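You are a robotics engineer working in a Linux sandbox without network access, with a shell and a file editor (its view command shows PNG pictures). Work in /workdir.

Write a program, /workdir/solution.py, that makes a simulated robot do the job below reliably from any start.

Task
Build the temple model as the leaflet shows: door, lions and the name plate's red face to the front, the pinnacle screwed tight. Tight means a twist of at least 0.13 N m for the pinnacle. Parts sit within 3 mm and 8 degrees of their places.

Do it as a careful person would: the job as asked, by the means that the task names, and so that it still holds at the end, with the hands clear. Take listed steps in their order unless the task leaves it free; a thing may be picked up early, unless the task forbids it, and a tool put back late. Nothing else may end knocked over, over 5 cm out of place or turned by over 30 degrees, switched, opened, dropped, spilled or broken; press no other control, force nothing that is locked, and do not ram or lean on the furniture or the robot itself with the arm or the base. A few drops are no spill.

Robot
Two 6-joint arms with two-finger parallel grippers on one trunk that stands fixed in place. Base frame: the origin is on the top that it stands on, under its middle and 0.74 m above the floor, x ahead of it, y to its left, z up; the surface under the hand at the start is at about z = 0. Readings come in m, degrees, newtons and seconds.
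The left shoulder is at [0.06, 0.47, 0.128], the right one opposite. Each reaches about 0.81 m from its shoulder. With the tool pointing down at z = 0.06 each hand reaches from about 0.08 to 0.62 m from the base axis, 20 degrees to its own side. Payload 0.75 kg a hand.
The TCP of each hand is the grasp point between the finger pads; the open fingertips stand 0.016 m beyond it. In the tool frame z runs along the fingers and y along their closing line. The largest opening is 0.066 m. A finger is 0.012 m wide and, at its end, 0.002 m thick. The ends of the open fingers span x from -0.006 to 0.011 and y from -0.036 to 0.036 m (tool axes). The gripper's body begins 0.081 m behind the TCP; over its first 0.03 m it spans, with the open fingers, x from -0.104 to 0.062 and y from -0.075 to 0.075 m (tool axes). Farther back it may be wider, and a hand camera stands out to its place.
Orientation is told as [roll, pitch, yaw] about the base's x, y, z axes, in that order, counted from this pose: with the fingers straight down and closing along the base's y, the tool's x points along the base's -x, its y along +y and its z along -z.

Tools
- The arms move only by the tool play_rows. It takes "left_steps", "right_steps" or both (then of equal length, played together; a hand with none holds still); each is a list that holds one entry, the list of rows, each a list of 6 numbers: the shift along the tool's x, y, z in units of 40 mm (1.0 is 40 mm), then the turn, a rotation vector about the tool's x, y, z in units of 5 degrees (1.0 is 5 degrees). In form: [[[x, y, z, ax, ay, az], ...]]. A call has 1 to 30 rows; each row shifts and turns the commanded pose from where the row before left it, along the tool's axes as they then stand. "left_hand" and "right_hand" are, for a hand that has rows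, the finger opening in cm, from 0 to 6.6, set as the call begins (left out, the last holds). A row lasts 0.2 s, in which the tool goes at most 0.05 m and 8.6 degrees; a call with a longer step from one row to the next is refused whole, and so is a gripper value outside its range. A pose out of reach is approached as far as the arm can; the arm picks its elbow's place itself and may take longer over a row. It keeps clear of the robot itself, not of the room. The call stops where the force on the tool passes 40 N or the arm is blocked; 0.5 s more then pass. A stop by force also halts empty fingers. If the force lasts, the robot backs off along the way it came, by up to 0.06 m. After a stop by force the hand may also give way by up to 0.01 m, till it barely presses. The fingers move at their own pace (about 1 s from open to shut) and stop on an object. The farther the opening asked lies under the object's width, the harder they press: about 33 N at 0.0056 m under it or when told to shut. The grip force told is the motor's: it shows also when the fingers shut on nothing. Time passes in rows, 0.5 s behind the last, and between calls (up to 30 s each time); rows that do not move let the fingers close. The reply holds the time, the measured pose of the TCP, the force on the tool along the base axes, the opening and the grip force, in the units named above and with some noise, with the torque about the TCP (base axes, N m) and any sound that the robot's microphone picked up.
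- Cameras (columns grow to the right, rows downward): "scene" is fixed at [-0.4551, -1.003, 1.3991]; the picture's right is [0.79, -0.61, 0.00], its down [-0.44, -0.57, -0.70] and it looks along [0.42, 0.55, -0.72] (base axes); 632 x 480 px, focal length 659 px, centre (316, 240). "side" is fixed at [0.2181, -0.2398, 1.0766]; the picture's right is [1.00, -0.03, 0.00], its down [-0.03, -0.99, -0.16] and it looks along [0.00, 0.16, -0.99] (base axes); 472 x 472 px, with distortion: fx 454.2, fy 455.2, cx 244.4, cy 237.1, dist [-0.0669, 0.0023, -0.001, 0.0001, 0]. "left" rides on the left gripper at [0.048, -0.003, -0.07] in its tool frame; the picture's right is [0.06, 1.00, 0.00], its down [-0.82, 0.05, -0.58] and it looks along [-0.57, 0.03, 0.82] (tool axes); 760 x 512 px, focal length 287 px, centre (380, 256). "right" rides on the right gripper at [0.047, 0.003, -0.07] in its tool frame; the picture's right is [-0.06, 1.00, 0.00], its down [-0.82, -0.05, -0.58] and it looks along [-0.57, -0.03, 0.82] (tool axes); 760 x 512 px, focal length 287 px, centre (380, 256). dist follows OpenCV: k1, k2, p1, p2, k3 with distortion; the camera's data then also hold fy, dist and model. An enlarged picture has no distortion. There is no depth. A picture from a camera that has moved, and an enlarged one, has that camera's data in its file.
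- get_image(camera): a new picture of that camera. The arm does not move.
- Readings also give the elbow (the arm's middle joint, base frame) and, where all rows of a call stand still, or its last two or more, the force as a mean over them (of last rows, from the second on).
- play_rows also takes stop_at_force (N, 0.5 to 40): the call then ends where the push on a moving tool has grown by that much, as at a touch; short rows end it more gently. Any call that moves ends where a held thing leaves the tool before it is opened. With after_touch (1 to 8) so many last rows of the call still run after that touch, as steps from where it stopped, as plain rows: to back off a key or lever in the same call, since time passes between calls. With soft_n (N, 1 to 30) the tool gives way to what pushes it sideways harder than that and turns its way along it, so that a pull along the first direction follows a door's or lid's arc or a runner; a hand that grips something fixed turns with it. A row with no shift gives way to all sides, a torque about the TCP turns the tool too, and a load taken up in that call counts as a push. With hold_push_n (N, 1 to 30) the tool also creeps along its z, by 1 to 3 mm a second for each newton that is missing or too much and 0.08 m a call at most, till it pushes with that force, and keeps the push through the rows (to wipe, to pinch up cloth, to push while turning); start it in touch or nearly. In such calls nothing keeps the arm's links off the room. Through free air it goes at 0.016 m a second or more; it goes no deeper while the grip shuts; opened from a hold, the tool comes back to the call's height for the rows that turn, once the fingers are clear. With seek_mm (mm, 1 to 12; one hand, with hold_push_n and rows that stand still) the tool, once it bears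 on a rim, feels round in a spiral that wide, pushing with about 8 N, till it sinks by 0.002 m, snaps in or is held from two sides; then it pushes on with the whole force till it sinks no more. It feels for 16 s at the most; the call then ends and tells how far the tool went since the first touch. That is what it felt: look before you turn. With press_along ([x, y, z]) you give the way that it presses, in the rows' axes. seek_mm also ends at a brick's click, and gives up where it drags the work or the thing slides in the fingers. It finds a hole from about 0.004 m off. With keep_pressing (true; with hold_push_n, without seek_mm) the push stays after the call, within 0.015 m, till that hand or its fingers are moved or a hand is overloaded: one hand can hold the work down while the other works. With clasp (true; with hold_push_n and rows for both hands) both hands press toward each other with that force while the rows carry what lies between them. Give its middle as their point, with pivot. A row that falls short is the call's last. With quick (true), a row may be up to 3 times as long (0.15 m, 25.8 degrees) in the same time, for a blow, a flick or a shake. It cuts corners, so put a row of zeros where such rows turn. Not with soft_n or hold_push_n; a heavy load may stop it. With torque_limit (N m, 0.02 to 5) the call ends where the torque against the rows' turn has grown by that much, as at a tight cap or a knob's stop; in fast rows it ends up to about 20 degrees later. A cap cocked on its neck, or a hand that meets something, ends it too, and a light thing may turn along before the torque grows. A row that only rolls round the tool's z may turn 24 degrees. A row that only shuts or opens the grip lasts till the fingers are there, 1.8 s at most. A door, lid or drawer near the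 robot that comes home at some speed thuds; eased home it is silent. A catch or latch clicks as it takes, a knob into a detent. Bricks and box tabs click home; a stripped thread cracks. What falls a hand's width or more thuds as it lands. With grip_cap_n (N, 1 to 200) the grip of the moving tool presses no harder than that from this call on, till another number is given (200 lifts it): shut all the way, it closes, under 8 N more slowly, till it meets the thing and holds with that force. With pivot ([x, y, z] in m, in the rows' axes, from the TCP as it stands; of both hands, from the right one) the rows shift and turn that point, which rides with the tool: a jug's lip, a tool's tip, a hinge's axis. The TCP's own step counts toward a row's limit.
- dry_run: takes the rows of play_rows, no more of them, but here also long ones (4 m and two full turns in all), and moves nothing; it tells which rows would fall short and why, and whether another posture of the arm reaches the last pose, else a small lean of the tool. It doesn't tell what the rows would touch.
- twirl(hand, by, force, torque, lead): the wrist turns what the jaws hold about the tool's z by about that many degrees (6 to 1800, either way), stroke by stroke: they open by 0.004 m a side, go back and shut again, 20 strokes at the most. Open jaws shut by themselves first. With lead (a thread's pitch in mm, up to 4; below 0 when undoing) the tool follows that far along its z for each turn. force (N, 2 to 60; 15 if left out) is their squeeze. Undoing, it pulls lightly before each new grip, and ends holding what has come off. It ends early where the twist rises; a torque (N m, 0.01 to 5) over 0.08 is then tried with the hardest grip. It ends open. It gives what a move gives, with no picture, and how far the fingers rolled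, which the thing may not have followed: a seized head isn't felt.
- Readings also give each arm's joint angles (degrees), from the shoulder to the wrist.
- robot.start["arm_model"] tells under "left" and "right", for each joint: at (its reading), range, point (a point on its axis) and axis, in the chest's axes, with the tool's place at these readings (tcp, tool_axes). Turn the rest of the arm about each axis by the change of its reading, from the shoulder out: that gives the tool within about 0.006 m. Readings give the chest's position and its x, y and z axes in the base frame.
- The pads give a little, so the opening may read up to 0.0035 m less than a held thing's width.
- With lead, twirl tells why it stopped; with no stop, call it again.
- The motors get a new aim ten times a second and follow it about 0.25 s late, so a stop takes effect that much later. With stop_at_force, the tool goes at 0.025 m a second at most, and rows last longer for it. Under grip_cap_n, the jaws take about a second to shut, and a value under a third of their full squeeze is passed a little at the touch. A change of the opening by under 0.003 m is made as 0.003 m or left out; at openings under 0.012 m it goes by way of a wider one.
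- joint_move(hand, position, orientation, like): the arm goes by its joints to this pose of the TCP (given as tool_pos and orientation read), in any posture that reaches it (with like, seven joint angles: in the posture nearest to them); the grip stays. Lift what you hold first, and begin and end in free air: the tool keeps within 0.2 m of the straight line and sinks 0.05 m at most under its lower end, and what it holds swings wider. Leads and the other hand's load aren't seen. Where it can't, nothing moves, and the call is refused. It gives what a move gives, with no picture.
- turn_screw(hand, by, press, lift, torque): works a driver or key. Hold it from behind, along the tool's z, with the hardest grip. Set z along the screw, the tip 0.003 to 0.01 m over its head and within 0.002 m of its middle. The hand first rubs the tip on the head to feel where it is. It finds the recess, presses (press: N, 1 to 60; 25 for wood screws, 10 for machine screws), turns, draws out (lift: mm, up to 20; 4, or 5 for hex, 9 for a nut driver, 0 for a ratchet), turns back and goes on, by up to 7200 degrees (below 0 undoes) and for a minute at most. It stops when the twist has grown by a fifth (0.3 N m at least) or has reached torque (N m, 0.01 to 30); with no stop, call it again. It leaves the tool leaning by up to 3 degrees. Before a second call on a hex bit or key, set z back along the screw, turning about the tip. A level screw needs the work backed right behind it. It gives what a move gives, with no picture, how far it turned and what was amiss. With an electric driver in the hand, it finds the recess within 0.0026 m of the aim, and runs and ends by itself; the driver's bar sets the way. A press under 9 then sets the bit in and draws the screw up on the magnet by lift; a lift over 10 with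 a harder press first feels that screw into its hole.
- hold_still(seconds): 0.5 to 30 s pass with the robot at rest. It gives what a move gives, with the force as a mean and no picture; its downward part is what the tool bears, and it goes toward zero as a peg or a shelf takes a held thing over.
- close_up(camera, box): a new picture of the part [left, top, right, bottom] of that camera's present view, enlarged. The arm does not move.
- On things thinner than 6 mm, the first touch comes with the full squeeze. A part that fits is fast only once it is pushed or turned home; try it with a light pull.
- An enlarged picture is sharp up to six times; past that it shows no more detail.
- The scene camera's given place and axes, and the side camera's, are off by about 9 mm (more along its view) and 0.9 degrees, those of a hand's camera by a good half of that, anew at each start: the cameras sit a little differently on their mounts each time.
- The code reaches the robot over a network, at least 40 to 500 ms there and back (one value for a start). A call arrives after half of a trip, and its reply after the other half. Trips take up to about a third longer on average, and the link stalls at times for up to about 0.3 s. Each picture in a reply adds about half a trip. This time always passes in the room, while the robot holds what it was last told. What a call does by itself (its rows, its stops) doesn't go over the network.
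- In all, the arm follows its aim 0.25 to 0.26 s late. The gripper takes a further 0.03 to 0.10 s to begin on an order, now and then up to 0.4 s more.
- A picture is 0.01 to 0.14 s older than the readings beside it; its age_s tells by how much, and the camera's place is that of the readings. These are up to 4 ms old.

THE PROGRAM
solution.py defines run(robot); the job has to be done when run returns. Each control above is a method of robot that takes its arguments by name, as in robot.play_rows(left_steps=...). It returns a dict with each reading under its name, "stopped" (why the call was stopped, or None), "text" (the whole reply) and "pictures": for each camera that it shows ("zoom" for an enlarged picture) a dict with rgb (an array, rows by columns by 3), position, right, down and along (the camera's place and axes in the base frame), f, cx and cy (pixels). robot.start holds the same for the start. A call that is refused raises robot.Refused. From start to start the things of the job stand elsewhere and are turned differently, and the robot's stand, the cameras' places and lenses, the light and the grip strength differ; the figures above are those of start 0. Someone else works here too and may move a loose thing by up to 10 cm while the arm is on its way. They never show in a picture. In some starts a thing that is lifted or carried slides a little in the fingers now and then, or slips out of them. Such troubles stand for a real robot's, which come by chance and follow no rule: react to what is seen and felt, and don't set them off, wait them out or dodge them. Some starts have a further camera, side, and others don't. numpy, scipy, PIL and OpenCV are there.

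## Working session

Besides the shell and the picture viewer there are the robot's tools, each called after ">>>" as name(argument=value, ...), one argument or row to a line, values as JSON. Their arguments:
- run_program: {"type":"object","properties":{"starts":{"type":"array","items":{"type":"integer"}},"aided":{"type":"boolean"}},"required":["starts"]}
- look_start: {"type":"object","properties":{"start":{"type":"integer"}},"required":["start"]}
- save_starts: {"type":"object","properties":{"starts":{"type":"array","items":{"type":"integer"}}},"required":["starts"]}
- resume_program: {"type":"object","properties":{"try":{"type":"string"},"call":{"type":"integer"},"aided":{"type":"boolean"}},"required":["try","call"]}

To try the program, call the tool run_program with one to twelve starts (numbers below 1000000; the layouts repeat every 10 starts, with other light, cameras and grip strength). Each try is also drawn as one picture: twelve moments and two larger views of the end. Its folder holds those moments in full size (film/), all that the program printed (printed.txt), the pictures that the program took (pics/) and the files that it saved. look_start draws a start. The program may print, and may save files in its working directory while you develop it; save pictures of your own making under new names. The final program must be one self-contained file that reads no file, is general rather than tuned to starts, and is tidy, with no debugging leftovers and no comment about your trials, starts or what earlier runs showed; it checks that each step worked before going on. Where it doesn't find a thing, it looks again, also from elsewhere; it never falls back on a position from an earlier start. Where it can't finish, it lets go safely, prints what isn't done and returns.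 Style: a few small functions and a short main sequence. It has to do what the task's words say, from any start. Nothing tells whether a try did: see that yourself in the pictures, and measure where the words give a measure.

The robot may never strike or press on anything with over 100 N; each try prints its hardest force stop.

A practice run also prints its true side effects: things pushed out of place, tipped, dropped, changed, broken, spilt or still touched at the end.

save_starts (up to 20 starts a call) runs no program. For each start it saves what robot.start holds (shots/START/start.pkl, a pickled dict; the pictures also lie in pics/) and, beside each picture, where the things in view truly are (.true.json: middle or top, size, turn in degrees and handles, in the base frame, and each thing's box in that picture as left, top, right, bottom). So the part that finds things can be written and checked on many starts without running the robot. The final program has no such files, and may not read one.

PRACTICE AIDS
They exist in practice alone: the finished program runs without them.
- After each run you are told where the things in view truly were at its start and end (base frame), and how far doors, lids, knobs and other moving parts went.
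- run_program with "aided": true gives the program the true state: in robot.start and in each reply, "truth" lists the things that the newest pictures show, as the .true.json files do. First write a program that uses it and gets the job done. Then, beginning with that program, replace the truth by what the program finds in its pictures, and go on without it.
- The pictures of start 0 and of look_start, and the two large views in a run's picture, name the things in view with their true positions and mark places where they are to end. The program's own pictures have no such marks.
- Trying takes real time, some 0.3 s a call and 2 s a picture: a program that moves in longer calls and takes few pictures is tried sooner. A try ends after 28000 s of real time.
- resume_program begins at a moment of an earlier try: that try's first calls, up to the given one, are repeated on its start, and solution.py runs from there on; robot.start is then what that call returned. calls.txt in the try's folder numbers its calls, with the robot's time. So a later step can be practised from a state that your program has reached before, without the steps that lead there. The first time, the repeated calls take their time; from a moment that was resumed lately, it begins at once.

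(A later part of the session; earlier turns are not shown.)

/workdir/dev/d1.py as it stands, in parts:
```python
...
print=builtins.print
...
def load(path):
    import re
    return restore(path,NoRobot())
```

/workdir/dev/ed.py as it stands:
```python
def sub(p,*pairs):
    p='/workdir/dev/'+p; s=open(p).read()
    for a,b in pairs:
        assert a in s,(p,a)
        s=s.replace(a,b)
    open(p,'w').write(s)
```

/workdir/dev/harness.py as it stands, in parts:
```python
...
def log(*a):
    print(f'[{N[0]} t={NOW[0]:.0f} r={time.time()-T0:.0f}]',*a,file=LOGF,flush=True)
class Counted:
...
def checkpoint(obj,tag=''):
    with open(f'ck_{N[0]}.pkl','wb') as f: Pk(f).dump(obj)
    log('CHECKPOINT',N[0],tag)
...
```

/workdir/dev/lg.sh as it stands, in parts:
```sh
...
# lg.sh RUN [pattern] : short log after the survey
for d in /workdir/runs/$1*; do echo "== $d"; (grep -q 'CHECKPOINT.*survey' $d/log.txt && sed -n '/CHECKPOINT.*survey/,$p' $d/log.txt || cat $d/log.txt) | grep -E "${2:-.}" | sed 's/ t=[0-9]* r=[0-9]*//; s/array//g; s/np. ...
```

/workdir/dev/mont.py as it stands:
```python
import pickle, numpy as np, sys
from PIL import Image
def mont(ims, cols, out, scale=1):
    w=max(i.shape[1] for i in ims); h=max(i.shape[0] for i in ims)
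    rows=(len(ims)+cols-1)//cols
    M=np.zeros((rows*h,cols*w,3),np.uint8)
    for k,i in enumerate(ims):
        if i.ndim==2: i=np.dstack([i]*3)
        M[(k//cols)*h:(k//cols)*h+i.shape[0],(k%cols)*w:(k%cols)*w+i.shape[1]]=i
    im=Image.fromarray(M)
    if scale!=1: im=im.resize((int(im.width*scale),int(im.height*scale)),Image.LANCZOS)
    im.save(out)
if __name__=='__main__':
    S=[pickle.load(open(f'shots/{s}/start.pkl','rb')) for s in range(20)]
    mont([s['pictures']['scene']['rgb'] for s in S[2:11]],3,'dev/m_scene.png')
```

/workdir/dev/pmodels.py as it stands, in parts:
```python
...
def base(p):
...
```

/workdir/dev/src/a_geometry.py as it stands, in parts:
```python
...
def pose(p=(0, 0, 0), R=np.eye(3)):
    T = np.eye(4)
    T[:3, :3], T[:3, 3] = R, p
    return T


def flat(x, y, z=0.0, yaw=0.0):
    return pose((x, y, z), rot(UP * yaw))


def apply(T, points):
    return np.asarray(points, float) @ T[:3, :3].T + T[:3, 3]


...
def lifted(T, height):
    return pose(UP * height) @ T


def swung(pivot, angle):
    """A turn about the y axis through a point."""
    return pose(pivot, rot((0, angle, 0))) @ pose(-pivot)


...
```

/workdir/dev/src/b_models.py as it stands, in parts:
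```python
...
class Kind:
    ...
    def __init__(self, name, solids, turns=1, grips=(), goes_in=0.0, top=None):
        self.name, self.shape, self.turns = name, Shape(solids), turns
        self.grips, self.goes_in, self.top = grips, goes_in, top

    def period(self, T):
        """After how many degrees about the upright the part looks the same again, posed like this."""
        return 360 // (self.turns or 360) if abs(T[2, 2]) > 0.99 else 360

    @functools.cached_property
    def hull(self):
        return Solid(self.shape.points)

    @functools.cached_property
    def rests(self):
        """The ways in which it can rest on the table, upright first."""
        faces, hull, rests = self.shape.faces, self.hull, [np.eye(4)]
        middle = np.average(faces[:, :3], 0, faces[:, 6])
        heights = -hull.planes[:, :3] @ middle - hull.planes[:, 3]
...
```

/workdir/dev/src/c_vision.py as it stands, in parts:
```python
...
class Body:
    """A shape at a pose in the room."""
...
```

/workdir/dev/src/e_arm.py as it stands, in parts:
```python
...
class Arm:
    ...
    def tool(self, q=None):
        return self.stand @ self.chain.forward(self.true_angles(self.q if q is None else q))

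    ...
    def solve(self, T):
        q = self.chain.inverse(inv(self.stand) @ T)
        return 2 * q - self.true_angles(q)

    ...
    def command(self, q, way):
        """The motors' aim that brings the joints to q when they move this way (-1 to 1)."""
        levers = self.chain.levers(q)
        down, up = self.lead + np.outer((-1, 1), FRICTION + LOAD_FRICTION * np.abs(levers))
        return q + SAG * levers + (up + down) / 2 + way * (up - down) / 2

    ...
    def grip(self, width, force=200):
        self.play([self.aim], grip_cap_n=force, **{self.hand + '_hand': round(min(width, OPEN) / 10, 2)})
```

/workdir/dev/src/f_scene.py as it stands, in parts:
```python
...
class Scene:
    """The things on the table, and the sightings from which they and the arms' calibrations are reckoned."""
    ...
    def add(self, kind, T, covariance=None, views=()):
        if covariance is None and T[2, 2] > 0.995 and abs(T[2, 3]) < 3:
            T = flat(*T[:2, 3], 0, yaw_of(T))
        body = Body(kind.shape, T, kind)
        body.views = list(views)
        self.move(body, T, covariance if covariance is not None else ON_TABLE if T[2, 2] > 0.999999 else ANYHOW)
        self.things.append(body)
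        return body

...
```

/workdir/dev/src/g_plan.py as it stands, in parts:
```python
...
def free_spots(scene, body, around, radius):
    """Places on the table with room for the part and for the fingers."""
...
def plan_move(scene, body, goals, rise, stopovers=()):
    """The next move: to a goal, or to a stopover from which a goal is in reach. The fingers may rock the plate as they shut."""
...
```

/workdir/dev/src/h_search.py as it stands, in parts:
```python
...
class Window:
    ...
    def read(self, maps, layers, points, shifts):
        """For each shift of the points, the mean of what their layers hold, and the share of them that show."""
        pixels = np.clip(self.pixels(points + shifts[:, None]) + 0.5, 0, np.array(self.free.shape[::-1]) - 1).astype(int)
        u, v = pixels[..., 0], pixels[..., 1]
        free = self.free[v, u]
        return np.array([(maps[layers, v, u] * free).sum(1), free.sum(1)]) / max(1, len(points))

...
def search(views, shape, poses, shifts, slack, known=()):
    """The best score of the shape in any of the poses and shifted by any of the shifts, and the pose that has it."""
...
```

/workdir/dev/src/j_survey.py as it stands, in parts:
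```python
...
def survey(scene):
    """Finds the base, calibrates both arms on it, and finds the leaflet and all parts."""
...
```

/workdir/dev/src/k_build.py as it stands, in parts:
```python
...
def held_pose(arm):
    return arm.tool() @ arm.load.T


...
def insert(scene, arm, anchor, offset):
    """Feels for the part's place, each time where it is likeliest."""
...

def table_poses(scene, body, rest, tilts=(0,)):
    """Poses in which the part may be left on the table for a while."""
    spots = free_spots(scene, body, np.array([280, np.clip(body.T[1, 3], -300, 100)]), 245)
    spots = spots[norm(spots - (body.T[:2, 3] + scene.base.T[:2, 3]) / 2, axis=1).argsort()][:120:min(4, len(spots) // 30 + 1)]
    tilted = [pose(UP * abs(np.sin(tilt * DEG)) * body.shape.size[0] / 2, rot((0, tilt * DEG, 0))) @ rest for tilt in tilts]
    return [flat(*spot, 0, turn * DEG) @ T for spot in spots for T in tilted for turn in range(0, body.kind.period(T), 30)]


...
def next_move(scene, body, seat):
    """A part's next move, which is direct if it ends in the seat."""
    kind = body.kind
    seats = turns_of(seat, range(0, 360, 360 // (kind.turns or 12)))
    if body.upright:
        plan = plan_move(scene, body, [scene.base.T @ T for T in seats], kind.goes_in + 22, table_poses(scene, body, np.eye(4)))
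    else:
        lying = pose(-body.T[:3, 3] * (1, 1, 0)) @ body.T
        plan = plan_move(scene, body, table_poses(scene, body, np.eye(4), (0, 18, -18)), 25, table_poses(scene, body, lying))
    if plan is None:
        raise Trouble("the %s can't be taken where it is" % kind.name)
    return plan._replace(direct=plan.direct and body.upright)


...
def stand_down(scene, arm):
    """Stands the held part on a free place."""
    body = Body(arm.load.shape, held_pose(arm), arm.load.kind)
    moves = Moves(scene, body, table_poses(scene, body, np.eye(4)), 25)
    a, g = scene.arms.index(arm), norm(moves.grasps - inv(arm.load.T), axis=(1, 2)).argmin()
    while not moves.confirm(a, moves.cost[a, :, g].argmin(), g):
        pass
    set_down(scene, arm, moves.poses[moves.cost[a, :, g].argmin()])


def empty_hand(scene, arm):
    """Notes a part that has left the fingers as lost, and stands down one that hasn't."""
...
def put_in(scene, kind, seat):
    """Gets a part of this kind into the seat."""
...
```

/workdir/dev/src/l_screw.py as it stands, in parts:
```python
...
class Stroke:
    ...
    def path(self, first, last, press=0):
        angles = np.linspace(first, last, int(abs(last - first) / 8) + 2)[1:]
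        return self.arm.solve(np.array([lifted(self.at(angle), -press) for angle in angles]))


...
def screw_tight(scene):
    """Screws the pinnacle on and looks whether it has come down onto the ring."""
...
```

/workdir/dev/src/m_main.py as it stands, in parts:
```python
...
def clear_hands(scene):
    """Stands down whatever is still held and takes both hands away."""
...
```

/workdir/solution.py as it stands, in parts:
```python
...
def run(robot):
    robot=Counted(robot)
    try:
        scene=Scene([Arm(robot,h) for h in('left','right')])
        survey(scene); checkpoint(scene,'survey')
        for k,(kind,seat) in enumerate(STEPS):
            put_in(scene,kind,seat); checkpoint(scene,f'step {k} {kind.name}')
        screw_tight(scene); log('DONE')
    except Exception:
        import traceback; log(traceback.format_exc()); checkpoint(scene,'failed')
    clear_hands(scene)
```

```bash
cd /workdir/runs && grep -B7 -A1 "STOPPED" 027_start52/log.txt 026_start44/log.txt -h | sed 's/ r=[0-9]*//; s/array//g; s/  */ /g' | cut -c1-160; grep -l "left the tool" */log.txt; grep -c "" /dev/null; for f in $(grep -l "left the tool" */log.txt); do echo $f; grep -B12 "STOPPED.*left the tool" $f | grep -E "grip 0|STOPPED|PLAN" | sed 's/ r=[0-9]*//; s/array//g; s/  */ /g' | cut -c1-90; done
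```

```text
[80 t=163] fit 31 measure stair right m=0.79 s=1.39 [-0.61 0.18 -0.7 -0.22 0.21 -1.24]
[80 t=163] measure stair [-0.61 0.18 -0.7 -0.22 0.21 -1.24]
[82 t=166] settle True 1 [-0.15 -0.23 -0.14 -0.06 0.73 0.16]
[84 t=169] grip 0 -> 25.0 27.3
[85 t=169] fit 32 look_at_load stair right m=0.65 s=0.79 [ 0.32 -0.25 0.01 -0.1 -0.04 0.06]
[85 t=169] fit 33 look_at_load stair right m=0.68 [ 0.56 -0.21 0.14 -0.05 -0.75 0.04]
[85 t=169] LOAD stair [ 0.32 -0.25 0.01 -0.1 -0.04 0.06]
[87 t=174] STOPPED play_rows stopped in row 5 (right hand): the held thing left the tool; the commanded pose is now the measured one
[88 t=175] PRINT the stair slipped out of the fingers
--
[320 t=615] go left 2 [506. 102. 91.]
[321 t=615] fit 91 measure name_plate left m=0.64 [ 0.34 0.86 -0.59 0.9 -1.2 0.43]
[321 t=615] fit 92 measure name_plate left m=0.64 s=1.04 [ 0.34 0.86 -0.59 0.9 -1.2 0.43]
[321 t=615] measure name_plate [ 0.34 0.86 -0.59 0.9 -1.2 0.43]
[324 t=620] grip 0 -> 2.1 27.5
[325 t=620] fit 93 look_at_load name_plate left m=0.74 [-0.69 -0.32 0. -0.15 0.34 -0.26]
[325 t=620] LOAD name plate [-0.69 -0.33 0. -0.15 0.34 -0.26]
[326 t=622] STOPPED play_rows stopped in row 6 (left hand): the held thing left the tool; the commanded pose is now the measured one
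[327 t=624] PRINT the name plate slipped out of the fingers
--
[263 t=452] fit 89 measure name_plate right m=0.75 [ 0.66 0.58 -0.33 0.16 0.16 0.36]
[263 t=452] measure name_plate [ 0.66 0.58 -0.33 0.16 0.16 0.36]
[266 t=457] settle True 2 [-0.08 0.05 -0.84 -0.31 -0.34 0.14]
[268 t=460] settle True 1 [-0.07 0.22 0.61 -0.12 0.27 -0.05]
[269 t=461] grip 0 -> 2.2 20.4
[270 t=461] fit 90 look_at_load name_plate right m=0.83 [-0.45 -0. 0. 0.01 -0.56 -0.23]
[270 t=461] LOAD name plate [-0.45 -0. 0. 0.01 -0.56 -0.23]
[271 t=463] STOPPED play_rows stopped in row 5 (right hand): the held thing left the tool; the commanded pose is now the measured one
[272 t=464] PRINT the name plate slipped out of the fingers
017_start0/log.txt
019_start33/log.txt
019_start37/log.txt
020_start41/log.txt
020_start48/log.txt
026_start44/log.txt
027_start52/log.txt
0
017_start0/log.txt
[652 t=1065] STOPPED play_rows stopped in row 12 (right hand): the held thing left the too
019_start33/log.txt
[467 t=881] PLAN middle storey [232. 99. -0.] ('right', 'lean', 10, ([ 360., -150., 124.])
[478 t=906] grip 0 -> 13.0 21.0
[481 t=911] STOPPED play_rows stopped in row 6 (right hand): the held thing left the tool;
[531 t=1008] PLAN middle roof [ 436. -349. 0.] ('right', 'lean', 0, ([ 360., -150., 145.])
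[539 t=1025] grip 0 -> 35.3 21.2
[542 t=1032] STOPPED play_rows stopped in row 12 (right hand): the held thing left the too
019_start37/log.txt
[412 t=773] PLAN small roof [ 408. -435. -0.] ('right', 'lean', 10, ([369., -53., 193.]), 
[421 t=799] grip 0 -> 22.700000000000003 33.1
[425 t=810] STOPPED play_rows stopped in row 1 (right hand): the held thing left the tool;
020_start41/log.txt
[121 t=224] PLAN lion [147. 62. 0.] ('right', 'lean', 0, ([ 259., -190., 11.]), True)
[126 t=236] grip 0 -> 21.2 33.0
[129 t=241] STOPPED play_rows stopped in row 7 (right hand): the held thing left the tool;
[456 t=797] PLAN small roof [ 546. -527. -0.] ('right', 'lean', 0, ([ 360., -151., 193.]),
[465 t=817] grip 0 -> 22.9 33.3
[467 t=820] STOPPED play_rows stopped in row 5 (right hand): the held thing left the tool;
020_start48/log.txt
[656 t=1121] grip 0 -> 21.6 22.7
[670 t=1147] grip 0 -> 22.8 23.3
[685 t=1174] grip 0 -> 21.6 23.3
[688 t=1179] STOPPED play_rows stopped in row 5 (right hand): the held thing left the tool
026_start44/log.txt
[261 t=445] PLAN name plate [ 230. -149. 9.] ('right', 'lean', 0, 0, 'rock', 0, ([-0., -3.
[269 t=461] grip 0 -> 2.2 20.4
[271 t=463] STOPPED play_rows stopped in row 5 (right hand): the held thing left the tool;
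027_start52/log.txt
[76 t=119] PLAN stair [368. 40. 0.] ('right', 'lean', 17, 17, 'rock', 0, ([ 4., 0., 50.]),
[84 t=169] grip 0 -> 25.0 27.3
[87 t=174] STOPPED play_rows stopped in row 5 (right hand): the held thing left the tool; 
[318 t=605] PLAN name plate [519. 79. 5.] ('left', 'lean', 25, 25, 'rock', 0, ([ 0., 2., 3
[324 t=620] grip 0 -> 2.1 27.5
[326 t=622] STOPPED play_rows stopped in row 6 (left hand): the held thing left the tool; 
```

```bash
cd /workdir/runs && for d in 017_* 019_* 020_* 021_* 025_* 026_*; do echo -n "$d "; tail -n 1 $d/log.txt | cut -d']' -f1; done 2>/dev/null; nproc; uptime; cat ../dev/lib.py
```

```text
017_start0 [653 t=1065 r=194
019_start31 [652 t=1102 r=1036
019_start32 [628 t=1083 r=984
019_start33 
019_start35 
019_start37 [749 t=1387 r=1206
019_start39 
020_start40 [707 t=1279 r=1906
020_start41 [690 t=1228 r=1954
020_start42 [660 t=1223 r=1911
020_start43 [683 t=1344 r=2070
020_start44 [247 t=462 r=620
020_start45 [683 t=1368 r=2184
020_start46 [730 t=1348 r=2126
020_start47 [690 t=1403 r=2203
020_start48 [717 t=1227 r=1981
020_start49 [718 t=1260 r=2094
021_start46 [545 t=997 r=845
025_start40 [267 t=511 r=514
025_start47 [355 t=732 r=812
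026_start43 [311 t=587 r=626
026_start44 [423 t=706 r=813
026_start47 [343 t=658 r=717
2
 05:15:49 up  8:55,  0 users,  load average: 0.00, 0.01, 0.11
# dev helpers: loads all the source parts into this namespace
import glob as _g, os, pickle, sys, time, json
for _f in sorted(_g.glob('/workdir/dev/src/*.py')):
    exec(compile(open(_f).read(), _f, 'exec'))
from mont import mont
np.set_printoptions(precision=2,suppress=True,linewidth=170)
def draw(view,bodies,screens=(),spacing=3,col=(0,255,0),scale=1):
    im=np.ascontiguousarray(view.rgb.astype(np.uint8))
    if scale!=1: im=cv2.resize(im,None,fx=scale,fy=scale,interpolation=cv2.INTER_CUBIC if scale>1 else cv2.INTER_AREA)
    for b in bodies:
        _,px,_=outline(view,b,[o for o in list(bodies)+list(screens) if o is not b],spacing/scale)
        for u,v in (px+0.5)*scale-0.5: im[int(round(v)):int(round(v))+2,int(round(u))]=col
    return im
```

```bash
cd /workdir/dev && export OMP_NUM_THREADS=1 OPENBLAS_NUM_THREADS=1 && cat ed.py d1.py && python - <<'E'
exec(open('lib.py').read())
for k in [STAIR,LION,STUPA,PLATE,*TOWER]:
    print(k.name,[(T[2,:3].round(2).tolist(),round(np.arccos(T[2,2])/DEG)) for T in k.rests])
E
```

```text
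def sub(p,*pairs):
    p='/workdir/dev/'+p; s=open(p).read()
    for a,b in pairs:
        assert a in s,(p,a)
        s=s.replace(a,b)
    open(p,'w').write(s)
import sys,os
os.makedirs('/tmp/w',exist_ok=True); os.chdir('/tmp/w'); sys.path.insert(0,'/workdir/dev')
exec(open('/workdir/dev/lib.py').read()); exec(open('/workdir/dev/harness.py').read())
print=builtins.print
class NoRobot: pass
def load(path):
    import re
    return restore(path,NoRobot())
stair [([0.0, 0.0, 1.0], 0), ([-0.0, -1.0, 0.0], 90), ([0.0, 1.0, 0.0], 90), ([0.65, 0.0, -0.76], 140), ([-1.0, 0.0, 0.0], 90)]
lion [([0.0, 0.0, 1.0], 0), ([-0.0, -1.0, -0.1], 95), ([0.0, 1.0, -0.1], 95), ([1.0, 0.0, -0.04], 92), ([-1.0, 0.0, -0.01], 91), ([-0.76, -0.57, -0.31], 108), ([-0.76, 0.57, -0.31], 108)]
stupa [([0.0, 0.0, 1.0], 0), ([-0.0, -1.0, 0.0], 90)]
name plate [([0.0, 0.0, 1.0], 0), ([-1.0, 0.0, 0.0], 90), ([1.0, 0.0, 0.0], 90), ([-0.0, 0.0, -1.0], 180)]
ground storey [([0.0, 0.0, 1.0], 0), ([0.0, 1.0, 0.0], 90), ([-1.0, 0.0, 0.0], 90), ([1.0, 0.0, -0.0], 90), ([-0.0, -1.0, 0.0], 90)]
large roof [([0.0, 0.0, 1.0], 0)]
middle storey [([0.0, 0.0, 1.0], 0), ([-0.0, -0.93, -0.36], 111), ([-0.0, -1.0, 0.0], 90)]
middle roof [([0.0, 0.0, 1.0], 0)]
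top storey [([0.0, 0.0, 1.0], 0), ([-1.0, 0.0, 0.0], 90), ([-0.95, 0.0, -0.31], 108)]
small roof [([0.0, 0.0, 1.0], 0)]
lotus ring [([0.0, 0.0, 1.0], 0), ([-0.0, 0.0, -1.0], 180)]
pinnacle [([0.0, 0.0, 1.0], 0), ([-0.95, 0.0, -0.3], 107)]
```

```bash
cd /workdir/dev && python - <<'E'
from ed import sub
sub('src/b_models.py',("""    @functools.cached_property
    def hull(self):""","""    def like_rest(self, T):
        \"\"\"Of the poses in which the part looks as it does in this one, that which is most like one of its rests.\"\"\"
        twins = [T @ flat(0, 0, 0, turn * DEG) for turn in range(0, 360, 360 // (self.turns or 72))]
        return max(twins, key=lambda twin: (np.array(self.rests)[:, 2, :3] @ twin[2, :3]).max())

    @functools.cached_property
    def hull(self):"""))
sub('src/f_scene.py',("""        body = Body(kind.shape, T, kind)
        body.views""","""        T = T if T[2, 2] > 0.9 else kind.like_rest(T)
        body = Body(kind.shape, T, kind)
        body.views"""))
sub('src/k_build.py',("""def table_poses(scene, body, rest, tilts=(0,)):
    \"\"\"Poses in which the part may be left on the table for a while.\"\"\"
    spots = free_spots(scene, body, np.array([280, np.clip(body.T[1, 3], -300, 100)]), 245)
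    spots = spots[norm(spots - (body.T[:2, 3] + scene.base.T[:2, 3]) / 2, axis=1).argsort()][:120:min(4, len(spots) // 30 + 1)]
    tilted = [pose(UP * abs(np.sin(tilt * DEG)) * body.shape.size[0] / 2, rot((0, tilt * DEG, 0))) @ rest for tilt in tilts]
    return [flat(*spot, 0, turn * DEG) @ T for spot in spots for T in tilted for turn in range(0, body.kind.period(T), 30)]
""","""def table_poses(scene, body, rests):
    \"\"\"Poses in which the part may be left on the table for a while.\"\"\"
    spots = free_spots(scene, body, np.array([280, np.clip(body.T[1, 3], -300, 100)]), 245)
    spots = spots[norm(spots - (body.T[:2, 3] + scene.base.T[:2, 3]) / 2, axis=1).argsort()][:120:min(4, len(spots) // 30 + 1)]
    return [flat(*spot, 0, turn * DEG) @ T for spot in spots for T in rests for turn in range(0, body.kind.period(T), 30)]
"""),
("""kind.goes_in + 22, table_poses(scene, body, np.eye(4)))
    else:
        lying = pose(-body.T[:3, 3] * (1, 1, 0)) @ body.T
        plan = plan_move(scene, body, table_poses(scene, body, np.eye(4), (0, 18, -18)), 25, table_poses(scene, body, lying))
""","""kind.goes_in + 22, table_poses(scene, body, kind.rests[:1]))
    else:
        stands = [lifted(swung(0 * UP, tilt), abs(np.sin(tilt)) * kind.shape.size[0] / 2) for tilt in (0, 18 * DEG, -18 * DEG)]
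        plan = plan_move(scene, body, table_poses(scene, body, stands), 25, table_poses(scene, body, kind.rests[1:5]))
"""),
("table_poses(scene, body, np.eye(4)), 25)","table_poses(scene, body, body.kind.rests[:5]), 25)"))
E
sed -n '/^def stand_down/,/^def empty/p' src/k_build.py
```

```text
def stand_down(scene, arm):
    """Stands the held part on a free place."""
    body = Body(arm.load.shape, held_pose(arm), arm.load.kind)
    moves = Moves(scene, body, table_poses(scene, body, body.kind.rests[:5]), 25)
    a, g = scene.arms.index(arm), norm(moves.grasps - inv(arm.load.T), axis=(1, 2)).argmin()
    while not moves.confirm(a, moves.cost[a, :, g].argmin(), g):
        pass
    set_down(scene, arm, moves.poses[moves.cost[a, :, g].argmin()])


def empty_hand(scene, arm):
```

```bash
cd /workdir/dev && python - <<'E'
from ed import sub
sub('src/k_build.py',("""    a, g = scene.arms.index(arm), norm(moves.grasps""","""    moves.cost += 10 * (moves.poses[:, None, 2, 2] < 0.9)
    a, g = scene.arms.index(arm), norm(moves.grasps"""))
E
cat > drop_test.py <<'E'
import sys
sys.path.insert(0,'/workdir/dev')
exec(open('/workdir/dev/lib.py').read()); exec(open('/workdir/dev/harness.py').read())
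CHANCE={'name plate':0.5,'stair':0.5,'lion':0.4,'stupa':0.35}; DEFAULT=0.35
RNG=np.random.default_rng(int(os.getcwd().encode().hex()[-8:],16)+int(time.time()*1000)%100000)
DROP={'arm':False,'at':None}
_take=take
def take(scene,body,move):
    r=_take(scene,body,move)
    if r and DROP['arm']: DROP.update(arm=False,at=NOW[0]+RNG.uniform(0.3,6))
    return r
_play1=Arm.play
def _drop(a,aims,**k):
    if a.load and DROP['at'] is not None and not k:
        n=max(0,int((DROP['at']-NOW[0])/0.2))
        if n<len(aims):
            DROP['at']=None
            if n: _play1(a,aims[:n])
            kind=a.load.kind; low=apply(held_pose(a),kind.shape.points)[:,2].min()
            tilt=RNG.normal(size=3)*(6,14,0)*DEG*(low>25 and kind.shape.size[0]<60)
            if tilt.any(): _play1(a,[a.command(a.solve(a.tool()@pose(PADS,rot(tilt))@pose(-PADS)),0)]*2)
            log('FORCED',kind.name,held_pose(a)[:3,3].round(),'low',round(low),'tilt',(tilt/DEG).round())
            load,a.load=a.load,None
            _play1(a,(list(aims[n:n+3])+[aims[-1]]*3)[:3],**{a.hand+'_hand':min(6.6,a.width/10+0.6)})
            _play1(a,[a.aim]*4); a.grip(0); a.load=load
            return _play1(a,[a.aim])
    return _play1(a,aims,**k)
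Arm.play=_drop
def run(robot):
    robot=Counted(robot)
    try:
        scene=Scene([Arm(robot,h) for h in('left','right')])
        survey(scene); checkpoint(scene,'survey')
        for k,(kind,seat) in enumerate(STEPS):
            DROP.update(arm=RNG.random()<CHANCE.get(kind.name,DEFAULT),at=None); n=N[0]; armed=DROP['arm']
            try:
                put_in(scene,kind,seat); log('STEP OK',kind.name,armed,N[0]-n)
            except Trouble as t:
                log('STEP FAILED',kind.name,armed,N[0]-n,t); checkpoint(scene,'failed')
                if k>5: raise
                scene.lost.clear()
                for arm in scene.arms: empty_hand(scene,arm)
                for b in scene.things:
                    if b.kind is kind and not b.placed and not b.upright and kind in (LION,STUPA) and k in (1,3): b.placed=True; break
            checkpoint(scene,f'step {k} {kind.name}')
        DROP.update(arm=False,at=None)
        screw_tight(scene); log('DONE')
    except Exception:
        import traceback; log(traceback.format_exc()); checkpoint(scene,'failed')
    clear_hands(scene)
E
cp drop_test.py ../solution.py
```

```text
(no output)
```

>>> run_program(
  starts=[60,61,62,63,64,65,66,67],
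  aided=true,
)

```text
start 60: the program ran to its end; ended at 1645 s after 817 calls; force stops 0; side effects: none; picture: runs/028_start60/film.png
truly, at the start (base frame, m): stair middle [0.176, 0.106, 0.025], turned -74.0 degrees; guardian lion middle [0.292, 0.137, 0.025], turned -24.0 degrees; guardian lion middle [0.174, 0.184, 0.025], turned -53.0 degrees; little stupa middle [0.524, 0.204, 0.025], turned -70.0 degrees; little stupa middle [0.075, 0.014, 0.025], turned 23.0 degrees; name plate middle [0.468, 0.092, 0.02], turned -97.0 degrees; ground storey middle [0.381, 0.11, 0.041], turned -17.0 degrees; large roof middle [0.182, -0.268, 0.015], turned -105.0 degrees; middle storey middle [0.304, 0.198, 0.03], turned -52.0 degrees; middle roof middle [0.403, -0.248, 0.013], turned -85.0 degrees; top storey middle [0.109, -0.064, 0.032], turned 96.0 degrees; small roof middle [0.365, -0.427, 0.013], turned 147.0 degrees; lotus ring middle [0.442, -0.16, 0.004], turned 136.0 degrees; pinnacle middle [0.264, -0.385, 0.02], turned -120.0 degrees; slotted block middle [0.468, 0.092, 0.007], turned -97.0 degrees; leaflet middle [0.589, -0.181, 0.133], turned -86.0 degrees
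truly, at the end (base frame, m): stair middle [0.249, -0.051, 0.037], turned -90.0 degrees; guardian lion middle [0.214, -0.011, 0.037], turned -90.0 degrees; guardian lion middle [0.214, -0.09, 0.037], turned -90.0 degrees; little stupa middle [0.214, -0.133, 0.037], turned 0.0 degrees; little stupa middle [0.063, 0.077, 0.011], turned -51.0 degrees; name plate middle [0.178, -0.05, 0.024], turned -90.0 degrees; ground storey middle [0.315, -0.05, 0.095], turned -93.0 degrees; large roof middle [0.315, -0.05, 0.111], turned 177.0 degrees; middle storey middle [0.315, -0.05, 0.155], turned 174.0 degrees; middle roof middle [0.315, -0.05, 0.16], turned 173.0 degrees; top storey middle [0.315, -0.05, 0.205], turned -6.0 degrees; small roof middle [0.315, -0.05, 0.207], turned -92.0 degrees; lotus ring middle [0.315, -0.051, 0.224], turned 62.0 degrees; pinnacle middle [0.315, -0.05, 0.248], turned 21.0 degrees; hand bell middle [0.61, -0.62, 0.068], turned -125.0 degrees; timber offcut middle [0.61, 0.53, 0.018], turned -55.0 degrees
the stupa slipped out of the fingers
the stupa can't be taken where it is
the stupa can't be taken where it is
the stupa can't be taken where it is
the stupa slipped out of the fingers
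the pinnacle slipped out of the fingers

start 61: the program ran to its end; ended at 1981 s after 1066 calls; force stops 0; side effects: none; picture: runs/028_start61/film.png
truly, at the start (base frame, m): stair middle [0.326, 0.087, 0.025], turned -86.0 degrees; guardian lion middle [0.151, 0.063, 0.025], turned -149.0 degrees; guardian lion middle [0.256, 0.079, 0.025], turned -114.0 degrees; little stupa middle [0.479, 0.178, 0.025], turned -60.0 degrees; little stupa middle [0.491, 0.004, 0.025], turned -11.0 degrees; name plate middle [0.396, 0.136, 0.02], turned -107.0 degrees; ground storey middle [0.144, -0.125, 0.041], turned -5.0 degrees; large roof middle [0.254, -0.353, 0.015], turned 176.0 degrees; middle storey middle [0.403, 0.26, 0.03], turned 112.0 degrees; middle roof middle [0.391, -0.355, 0.013], turned -88.0 degrees; top storey middle [0.413, 0.048, 0.032], turned -62.0 degrees; small roof middle [0.553, -0.526, 0.013], turned 123.0 degrees; lotus ring middle [0.354, -0.47, 0.004], turned 103.0 degrees; pinnacle middle [0.303, -0.506, 0.009], turned 116.0 degrees; temple base middle [0.328, -0.15, 0.033], turned -90.0 degrees; slotted block middle [0.396, 0.136, 0.007], turned -107.0 degrees
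truly, at the end (base frame, m): stair middle [0.3, -0.149, 0.037], turned -90.0 degrees; guardian lion middle [0.264, -0.189, 0.037], turned -90.0 degrees; guardian lion middle [0.265, -0.11, 0.037], turned -90.0 degrees; little stupa middle [0.264, -0.233, 0.037], turned 90.0 degrees; little stupa middle [0.265, -0.067, 0.037], turned -90.0 degrees; name plate middle [0.228, -0.151, 0.024], turned -90.0 degrees; ground storey middle [0.366, -0.15, 0.095], turned -93.0 degrees; large roof middle [0.366, -0.15, 0.111], turned 87.0 degrees; middle storey middle [0.365, -0.15, 0.155], turned 85.0 degrees; middle roof middle [0.366, -0.15, 0.16], turned -97.0 degrees; top storey middle [0.365, -0.15, 0.205], turned -93.0 degrees; small roof middle [0.365, -0.15, 0.207], turned 90.0 degrees; lotus ring middle [0.366, -0.149, 0.224], turned 149.0 degrees; pinnacle middle [0.365, -0.15, 0.248], turned 146.0 degrees; timber offcut middle [0.66, 0.43, 0.018], turned -55.0 degrees
the stair slipped out of the fingers
the stair is not where it was
the lion slipped out of the fingers
the stupa slipped out of the fingers
the middle storey slipped out of the fingers
the middle roof slipped out of the fingers
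the middle roof slipped out of the fingers
the lotus ring slipped out of the fingers

start 62: the program ran to its end; ended at 1025 s after 471 calls; force stops 0; side effects: none; picture: runs/028_start62/film.png
truly, at the start (base frame, m): stair middle [0.368, 0.041, 0.025], turned -83.0 degrees; guardian lion middle [0.171, 0.042, 0.025], turned -90.0 degrees; guardian lion middle [0.256, 0.142, 0.025], turned -122.0 degrees; little stupa middle [0.453, 0.117, 0.025], turned 179.0 degrees; little stupa middle [0.614, 0.089, 0.025], turned 4.0 degrees; name plate middle [0.519, 0.081, 0.02], turned -66.0 degrees; ground storey middle [0.061, -0.1, 0.041], turned -81.0 degrees; large roof middle [0.272, -0.354, 0.015], turned -88.0 degrees; middle storey middle [0.343, 0.196, 0.03], turned -107.0 degrees; middle roof middle [0.442, -0.325, 0.013], turned -91.0 degrees; top storey middle [0.061, 0.097, 0.032], turned -26.0 degrees; small roof middle [0.441, -0.46, 0.013], turned -45.0 degrees; lotus ring middle [0.088, -0.212, 0.004], turned 40.0 degrees; pinnacle middle [0.333, -0.512, 0.008], turned 55.0 degrees; temple base middle [0.329, -0.15, 0.033], turned -90.0 degrees; slotted block middle [0.519, 0.081, 0.007], turned -66.0 degrees
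truly, at the end (base frame, m): stair middle [0.256, -0.186, 0.031], turned -61.0 degrees; guardian lion middle [0.264, -0.11, 0.037], turned -90.0 degrees; guardian lion middle [0.256, 0.142, 0.025], turned -122.0 degrees; little stupa middle [0.265, -0.067, 0.037], turned -90.0 degrees; little stupa middle [0.265, -0.233, 0.037], turned 0.0 degrees; name plate middle [0.229, -0.15, 0.024], turned -90.0 degrees; ground storey middle [0.343, -0.155, 0.101], turned -72.0 degrees; large roof middle [0.272, -0.354, 0.015], turned -88.0 degrees; middle storey middle [0.343, 0.196, 0.03], turned -107.0 degrees; middle roof middle [0.442, -0.325, 0.013], turned -91.0 degrees; top storey middle [0.061, 0.097, 0.032], turned -26.0 degrees; small roof middle [0.441, -0.46, 0.013], turned -45.0 degrees; lotus ring middle [0.088, -0.212, 0.004], turned 40.0 degrees; pinnacle middle [0.333, -0.512, 0.008], turned 55.0 degrees
the stair slipped out of the fingers
the stair slipped out of the fingers
the stair slipped out of the fingers
the lion has slid in the fingers
the lion can't be taken where it is
the lion can't be taken where it is
the lion can't be taken where it is
the name plate slipped out of the fingers
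the ground storey slipped out of the fingers
the ground storey can't be taken where it is
the ground storey can't be taken where it is
the ground storey can't be taken where it is

start 63: the program ran to its end; ended at 1602 s after 696 calls; force stops 0; side effects: none; picture: runs/028_start63/film.png
truly, at the start (base frame, m): stair middle [0.126, -0.061, 0.025], turned -69.0 degrees; guardian lion middle [0.142, 0.003, 0.025], turned 26.0 degrees; guardian lion middle [0.221, 0.185, 0.025], turned 166.0 degrees; little stupa middle [0.534, 0.113, 0.025], turned -129.0 degrees; little stupa middle [0.504, 0.243, 0.025], turned -139.0 degrees; name plate middle [0.596, -0.007, 0.02], turned -77.0 degrees; ground storey middle [0.337, 0.035, 0.041], turned -95.0 degrees; large roof middle [0.28, -0.368, 0.015], turned -88.0 degrees; middle storey middle [0.237, 0.099, 0.03], turned -99.0 degrees; middle roof middle [0.442, -0.349, 0.013], turned -150.0 degrees; top storey middle [0.404, 0.085, 0.032], turned 112.0 degrees; small roof middle [0.462, -0.542, 0.013], turned -161.0 degrees; lotus ring middle [0.198, -0.461, 0.004], turned 92.0 degrees; pinnacle middle [0.126, -0.342, 0.02], turned -92.0 degrees; temple base middle [0.328, -0.15, 0.033], turned -90.0 degrees; timber offcut middle [0.66, 0.43, 0.018], turned -55.0 degrees
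truly, at the end (base frame, m): stair middle [0.299, -0.15, 0.037], turned -90.0 degrees; guardian lion middle [0.264, -0.121, 0.039], turned -90.0 degrees; guardian lion middle [0.265, -0.189, 0.037], turned -90.0 degrees; little stupa middle [0.28, -0.095, 0.031], turned 147.0 degrees; little stupa middle [0.28, -0.018, 0.011], turned 49.0 degrees; name plate middle [0.228, -0.149, 0.024], turned -90.0 degrees; ground storey middle [0.365, -0.151, 0.095], turned -90.0 degrees; large roof middle [0.364, -0.151, 0.111], turned 90.0 degrees; middle storey middle [0.355, -0.011, 0.021], turned -47.0 degrees; middle roof middle [0.442, -0.349, 0.013], turned -150.0 degrees; top storey middle [0.406, 0.086, 0.032], turned 114.0 degrees; small roof middle [0.462, -0.542, 0.013], turned -161.0 degrees; lotus ring middle [0.198, -0.461, 0.004], turned 92.0 degrees; pinnacle middle [0.126, -0.342, 0.02], turned -92.0 degrees; timber offcut middle [0.66, 0.43, 0.018], turned -55.0 degrees
the stair slipped out of the fingers
the stupa slipped out of the fingers
the stupa can't be taken where it is
the stupa can't be taken where it is
the stupa can't be taken where it is
the stupa slipped out of the fingers
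the stupa can't be taken where it is
the stupa can't be taken where it is
the stupa can't be taken where it is
the ground storey has slid in the fingers
the large roof slipped out of the fingers
the middle storey slipped out of the fingers
the middle storey can't be taken where it is
the middle storey can't be taken where it is
the middle storey can't be taken where it is

start 64: the program ran to its end; ended at 2354 s after 1097 calls; force stops 3, the hardest at 56 N; side effects: none; picture: runs/028_start64/film.png
truly, at the start (base frame, m): stair middle [0.148, -0.046, 0.025], turned -118.0 degrees; guardian lion middle [0.353, 0.061, 0.025], turned -36.0 degrees; guardian lion middle [0.28, 0.138, 0.025], turned -110.0 degrees; little stupa middle [0.138, -0.169, 0.025], turned -134.0 degrees; little stupa middle [0.328, 0.177, 0.025], turned -75.0 degrees; name plate middle [0.524, 0.032, 0.02], turned -119.0 degrees; ground storey middle [0.407, 0.217, 0.041], turned -39.0 degrees; large roof middle [0.234, -0.364, 0.015], turned -96.0 degrees; middle storey middle [0.519, 0.141, 0.03], turned 123.0 degrees; middle roof middle [0.351, -0.599, 0.013], turned -96.0 degrees; top storey middle [0.232, 0.076, 0.032], turned -94.0 degrees; small roof middle [0.389, -0.358, 0.013], turned -15.0 degrees; lotus ring middle [0.465, -0.509, 0.004], turned -70.0 degrees; pinnacle middle [0.188, -0.509, 0.02], turned -123.0 degrees; timber offcut middle [0.66, 0.43, 0.018], turned -55.0 degrees; temple base middle [0.328, -0.15, 0.033], turned -90.0 degrees
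truly, at the end (base frame, m): stair middle [0.331, -0.142, 0.037], turned -86.0 degrees; guardian lion middle [0.293, -0.105, 0.037], turned -86.0 degrees; guardian lion middle [0.299, -0.183, 0.037], turned -86.0 degrees; little stupa middle [0.29, -0.062, 0.037], turned -176.0 degrees; little stupa middle [0.303, -0.227, 0.037], turned -176.0 degrees; name plate middle [0.192, -0.127, 0.002], turned -88.0 degrees; ground storey middle [0.397, -0.138, 0.095], turned -86.0 degrees; large roof middle [0.397, -0.138, 0.111], turned -176.0 degrees; middle storey middle [0.397, -0.138, 0.155], turned 94.0 degrees; middle roof middle [0.396, -0.139, 0.16], turned -176.0 degrees; top storey middle [0.226, -0.206, 0.024], turned 99.0 degrees; small roof middle [0.231, -0.206, 0.018], turned -172.0 degrees; lotus ring middle [0.155, -0.201, 0.004], turned 55.0 degrees; pinnacle middle [0.287, 0.056, 0.009], turned -168.0 degrees; timber offcut middle [0.66, 0.43, 0.018], turned -55.0 degrees
the lion slipped out of the fingers
the stupa slipped out of the fingers
the stupa slipped out of the fingers
the name plate slipped out of the fingers
the front of the name plate can't be made out
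the front of the name plate can't be made out
the front of the name plate can't be made out
the small roof slipped out of the fingers
the pinnacle slipped out of the fingers
the pinnacle has slid in the fingers
the pinnacle is not where it was
the pinnacle is still not in its place
the pinnacle is not where it was
the pinnacle is not where it was

start 65: the program ran to its end; ended at 1847 s after 970 calls; force stops 0; side effects: none; picture: runs/028_start65/film.png
truly, at the start (base frame, m): stair middle [0.139, -0.007, 0.025], turned -93.0 degrees; guardian lion middle [0.138, 0.105, 0.025], turned -85.0 degrees; guardian lion middle [0.331, 0.23, 0.025], turned 57.0 degrees; little stupa middle [0.153, -0.093, 0.025], turned 138.0 degrees; little stupa middle [0.253, 0.152, 0.025], turned 111.0 degrees; name plate middle [0.483, 0.122, 0.02], turned -73.0 degrees; ground storey middle [0.472, 0.238, 0.041], turned 139.0 degrees; large roof middle [0.28, -0.251, 0.015], turned -92.0 degrees; middle storey middle [0.408, 0.141, 0.03], turned 29.0 degrees; middle roof middle [0.425, -0.26, 0.013], turned -75.0 degrees; top storey middle [0.255, 0.247, 0.032], turned -140.0 degrees; small roof middle [0.143, -0.242, 0.013], turned -80.0 degrees; lotus ring middle [0.446, -0.441, 0.004], turned 106.0 degrees; pinnacle middle [0.146, -0.372, 0.02], turned -93.0 degrees; temple base middle [0.328, -0.05, 0.033], turned -90.0 degrees; slotted block middle [0.483, 0.122, 0.007], turned -73.0 degrees
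truly, at the end (base frame, m): stair middle [0.223, -0.046, 0.028], turned -104.0 degrees; guardian lion middle [0.177, -0.007, 0.011], turned -52.0 degrees; guardian lion middle [0.264, -0.09, 0.037], turned -90.0 degrees; little stupa middle [0.265, -0.133, 0.037], turned -180.0 degrees; little stupa middle [0.265, 0.032, 0.037], turned 90.0 degrees; name plate middle [0.385, 0.147, 0.002], turned 92.0 degrees; ground storey middle [0.366, -0.05, 0.095], turned -90.0 degrees; large roof middle [0.366, -0.05, 0.111], turned 0.0 degrees; middle storey middle [0.366, -0.051, 0.155], turned 90.0 degrees; middle roof middle [0.367, -0.05, 0.16], turned 89.0 degrees; top storey middle [0.366, -0.051, 0.205], turned 179.0 degrees; small roof middle [0.365, -0.051, 0.208], turned 89.0 degrees; lotus ring middle [0.301, -0.436, 0.012], turned 100.0 degrees; pinnacle middle [0.146, -0.372, 0.02], turned -93.0 degrees; timber offcut middle [0.66, 0.53, 0.018], turned -55.0 degrees; hand bell middle [0.66, -0.62, 0.068], turned -125.0 degrees
the stair slipped out of the fingers
the stair can't be taken where it is
the stair can't be taken where it is
the stair can't be taken where it is
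the lion slipped out of the fingers
the lion can't be taken where it is
the lion can't be taken where it is
the lion can't be taken where it is
the stupa has slid in the fingers
the name plate slipped out of the fingers
the name plate can't be taken where it is
the name plate can't be taken where it is
the name plate can't be taken where it is
the ground storey slipped out of the fingers
the large roof slipped out of the fingers
the top storey won't go into its place
the lotus ring slipped out of the fingers
the lotus ring can't be taken where it is
the lotus ring can't be taken where it is
the lotus ring can't be taken where it is

start 66: the program ran to its end; ended at 1683 s after 880 calls; force stops 0; side effects: none; picture: runs/028_start66/film.png
truly, at the start (base frame, m): stair middle [0.244, 0.015, 0.025], turned -89.0 degrees; guardian lion middle [0.361, 0.044, 0.025], turned -78.0 degrees; guardian lion middle [0.133, 0.073, 0.025], turned -130.0 degrees; little stupa middle [0.525, 0.209, 0.025], turned 100.0 degrees; little stupa middle [0.484, -0.052, 0.025], turned -101.0 degrees; name plate middle [0.526, 0.046, 0.02], turned -88.0 degrees; ground storey middle [0.497, 0.14, 0.041], turned -26.0 degrees; large roof middle [0.247, -0.372, 0.015], turned 92.0 degrees; middle storey middle [0.309, 0.207, 0.03], turned 164.0 degrees; middle roof middle [0.407, -0.398, 0.013], turned -153.0 degrees; top storey middle [0.162, -0.099, 0.032], turned -120.0 degrees; small roof middle [0.294, -0.572, 0.013], turned -6.0 degrees; lotus ring middle [0.45, -0.514, 0.004], turned 35.0 degrees; pinnacle middle [0.204, -0.485, 0.02], turned -124.0 degrees; temple base middle [0.328, -0.15, 0.033], turned -90.0 degrees; slotted block middle [0.526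, 0.046, 0.007], turned -88.0 degrees
truly, at the end (base frame, m): stair middle [0.255, -0.144, 0.028], turned -103.0 degrees; guardian lion middle [0.264, -0.112, 0.037], turned -90.0 degrees; guardian lion middle [0.265, -0.189, 0.037], turned -90.0 degrees; little stupa middle [0.264, -0.234, 0.037], turned -180.0 degrees; little stupa middle [0.264, -0.068, 0.037], turned -90.0 degrees; name plate middle [0.26, 0.037, 0.002], turned -89.0 degrees; ground storey middle [0.365, -0.15, 0.095], turned -93.0 degrees; large roof middle [0.366, -0.15, 0.111], turned 87.0 degrees; middle storey middle [0.366, -0.151, 0.155], turned 88.0 degrees; middle roof middle [0.365, -0.151, 0.16], turned 87.0 degrees; top storey middle [0.366, -0.151, 0.205], turned -179.0 degrees; small roof middle [0.365, -0.151, 0.207], turned -90.0 degrees; lotus ring middle [0.366, -0.151, 0.224], turned 36.0 degrees; pinnacle middle [0.366, -0.151, 0.248], turned 176.0 degrees
the stair slipped out of the fingers
the stair can't be taken where it is
the stair can't be taken where it is
the stair can't be taken where it is
the lion has slid in the fingers
the stupa slipped out of the fingers
the front of the name plate can't be made out
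the name plate can't be taken where it is
the name plate can't be taken where it is
the name plate can't be taken where it is
the middle roof slipped out of the fingers

start 67: the program ran to its end; ended at 988 s after 491 calls; force stops 0; side effects: none; picture: runs/028_start67/film.png
truly, at the start (base frame, m): stair middle [0.257, 0.095, 0.025], turned -92.0 degrees; guardian lion middle [0.135, 0.075, 0.025], turned -103.0 degrees; guardian lion middle [0.347, 0.123, 0.025], turned -27.0 degrees; little stupa middle [0.416, 0.134, 0.025], turned 113.0 degrees; little stupa middle [0.298, 0.165, 0.025], turned 174.0 degrees; name plate middle [0.524, 0.178, 0.02], turned -94.0 degrees; ground storey middle [0.65, 0.172, 0.041], turned -15.0 degrees; large roof middle [0.05, -0.191, 0.015], turned 20.0 degrees; middle storey middle [0.06, 0.143, 0.03], turned -18.0 degrees; middle roof middle [0.271, -0.263, 0.013], turned 54.0 degrees; top storey middle [0.424, 0.257, 0.032], turned -108.0 degrees; small roof middle [0.404, -0.433, 0.013], turned 29.0 degrees; lotus ring middle [0.221, -0.431, 0.004], turned 125.0 degrees; pinnacle middle [0.274, -0.417, 0.02], turned -102.0 degrees; temple base middle [0.329, -0.05, 0.033], turned -90.0 degrees; slotted block middle [0.524, 0.178, 0.007], turned -94.0 degrees
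truly, at the end (base frame, m): stair middle [0.299, -0.051, 0.037], turned -90.0 degrees; guardian lion middle [0.264, -0.089, 0.037], turned -89.0 degrees; guardian lion middle [0.264, -0.011, 0.037], turned -90.0 degrees; little stupa middle [0.264, -0.133, 0.037], turned 90.0 degrees; little stupa middle [0.264, 0.033, 0.037], turned -180.0 degrees; name plate middle [0.229, -0.051, 0.024], turned -90.0 degrees; ground storey middle [0.527, 0.102, 0.027], turned -53.0 degrees; large roof middle [0.05, -0.191, 0.015], turned 20.0 degrees; middle storey middle [0.06, 0.143, 0.03], turned -18.0 degrees; middle roof middle [0.271, -0.263, 0.013], turned 54.0 degrees; top storey middle [0.424, 0.257, 0.032], turned -108.0 degrees; small roof middle [0.404, -0.433, 0.013], turned 29.0 degrees; lotus ring middle [0.221, -0.431, 0.004], turned 125.0 degrees; pinnacle middle [0.274, -0.417, 0.02], turned -102.0 degrees; hand bell middle [0.66, -0.62, 0.068], turned -125.0 degrees; timber offcut middle [0.66, 0.53, 0.018], turned -55.0 degrees
the lion slipped out of the fingers
the stupa has slid in the fingers
the stupa slipped out of the fingers
the ground storey slipped out of the fingers
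the ground storey can't be taken where it is
the ground storey can't be taken where it is
the ground storey can't be taken where it is
```

```bash
cd /workdir/dev && cat > drops.py <<'E'
import sys,re,glob
for d in sorted(glob.glob(f'/workdir/runs/{sys.argv[1]}*')):
    print('==',d[-11:]); last=None
    for l in open(d+'/log.txt'):
        n=l.split()[0][1:]; l=re.sub(r'^\[[^\]]*\] *','',l.strip()); l=re.sub(r' +',' ',l).replace('[ ','[').replace('.]',']').replace('. ',' ')
        if l.startswith('FORCED'): print(' ',n,re.sub(r' tilt.*','',l))
        elif l.startswith('LOOKED_FOR'):
            m=re.search(r'found (.*) truth (.*)',l); tr=eval(m[2]); f=[float(x) for x in re.findall(r'-?\d+',m[1])]
            t=min(tr,key=lambda t:abs(t[1][0]*1000-f[0])+abs(t[1][1]*1000-f[1])) if tr else None
            print('    ',n,'found',m[1],'| true',t and ([round(x*1000) for x in t[1]],round(t[2]+90),t[3]))
        elif l.startswith('STEP FAILED') or (l.startswith('STEP OK') and 'True' in l): print('    ',n,l[:60])
        elif l.startswith('PRINT') and 'slipped' not in l and l!=last: print('    ',n,l[6:]); last=l
        elif l.startswith('STOPPED') and 'left the tool' not in l: print('    ',n,l[:90])
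E
python drops.py 028
```

```text
== 028_start60
  168 FORCED stupa [96 14 102] low 100
     203 found [79 59 10] 39 89 | true ([63, 77, 11], 39, 90)
     203 the stupa can't be taken where it is
     207 STEP FAILED stupa True 48 the stupa is not in its place
  216 FORCED stupa [205 -124 55] low 53
     241 found [208 -126 27] -104 86 | true ([228, -143, 28], -47, 85)
     297 STEP OK stupa True 90
  553 FORCED pinnacle [245 -367 143] low 141
     577 found [185 -392 0] -86 0 | true ([185, -394, 20], -44, 0)
     610 STEP OK pinnacle True 69
== 028_start61
  88 FORCED stair [334 -28 85] low 81
     121 found [368 9 12] 20 90 | true ([381, -14, 13], 259, 90)
     168 the stair is not where it was
     188 found [312 155 0] 48 0 | true ([316, 155, 25], 49, 0)
     221 STEP OK stair True 145
  250 FORCED lion [175 37 98] low 105
     283 found [141 73 13] -143 95 | true ([131, 93, 10], 38, 95)
     325 STEP OK lion True 85
  362 FORCED stupa [154 37 23] low 23
     397 found [132 36 11] 88 89 | true ([112, 37, 11], -1, 90)
     452 STEP OK stupa True 104
  561 FORCED middle storey [340 114 60] low 63
     596 found [353 73 21] 131 90 | true ([336, 53, 21], 132, 90)
     634 STEP OK middle storey True 84
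     666 found [303 -382 0] 92 0 | true ([309, -381, 13], 2, 0)
  675 FORCED middle roof [304 -382 0] low 0
     698 found [304 -381 0] 2 0 | true ([310, -382, 13], 2, 0)
     722 STEP OK middle roof True 88
  810 FORCED lotus ring [294 -467 58] low 57
     834 found [295 -471 0] -51 0 | true ([301, -471, 4], 188, 0)
     864 STEP OK lotus ring True 65
== 028_start62
     118 found [366 38 0] 8 0 | true ([367, 38, 25], 8, 0)
  134 FORCED stair [290 -155 50] low 45
     157 found [269 -171 31] -53 90 | true ([252, -186, 31], 256, 90)
     167 STEP FAILED stair True 91 the stair is not in its place
     180 the lion has slid in the fingers
     204 found [272 -171 31] -51 90 | true ([255, -186, 31], 266, 90)
     227 the lion can't be taken where it is
     231 STEP FAILED lion False 4 the lion is not in its place
  336 FORCED name plate [450 -8 105] low 114
     365 found [447 2 0] 17 0 | true ([448, 3, 15], 17, 0)
     422 STEP OK name plate True 96
  437 FORCED ground storey [348 -159 88] low 82
     461 found [341 -156 102] -164 164 | true ([343, -155, 101], 18, 16)
     465 the ground storey can't be taken where it is
     469 STEP FAILED ground storey True 47 the ground storey is not iTraceback (most recent call last):
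  File "/workdir/dev/drops.py", line 5, in <module>
    n=l.split()[0][1:]; l=re.sub(r'^\[[^\]]*\] *','',l.strip()); l=re.sub(r' +',' ',l).replace('[ ','[').replace('.]',']').replace('. ',' ')
      ~~~~~~~~~^^^
IndexError: list index out of range
```

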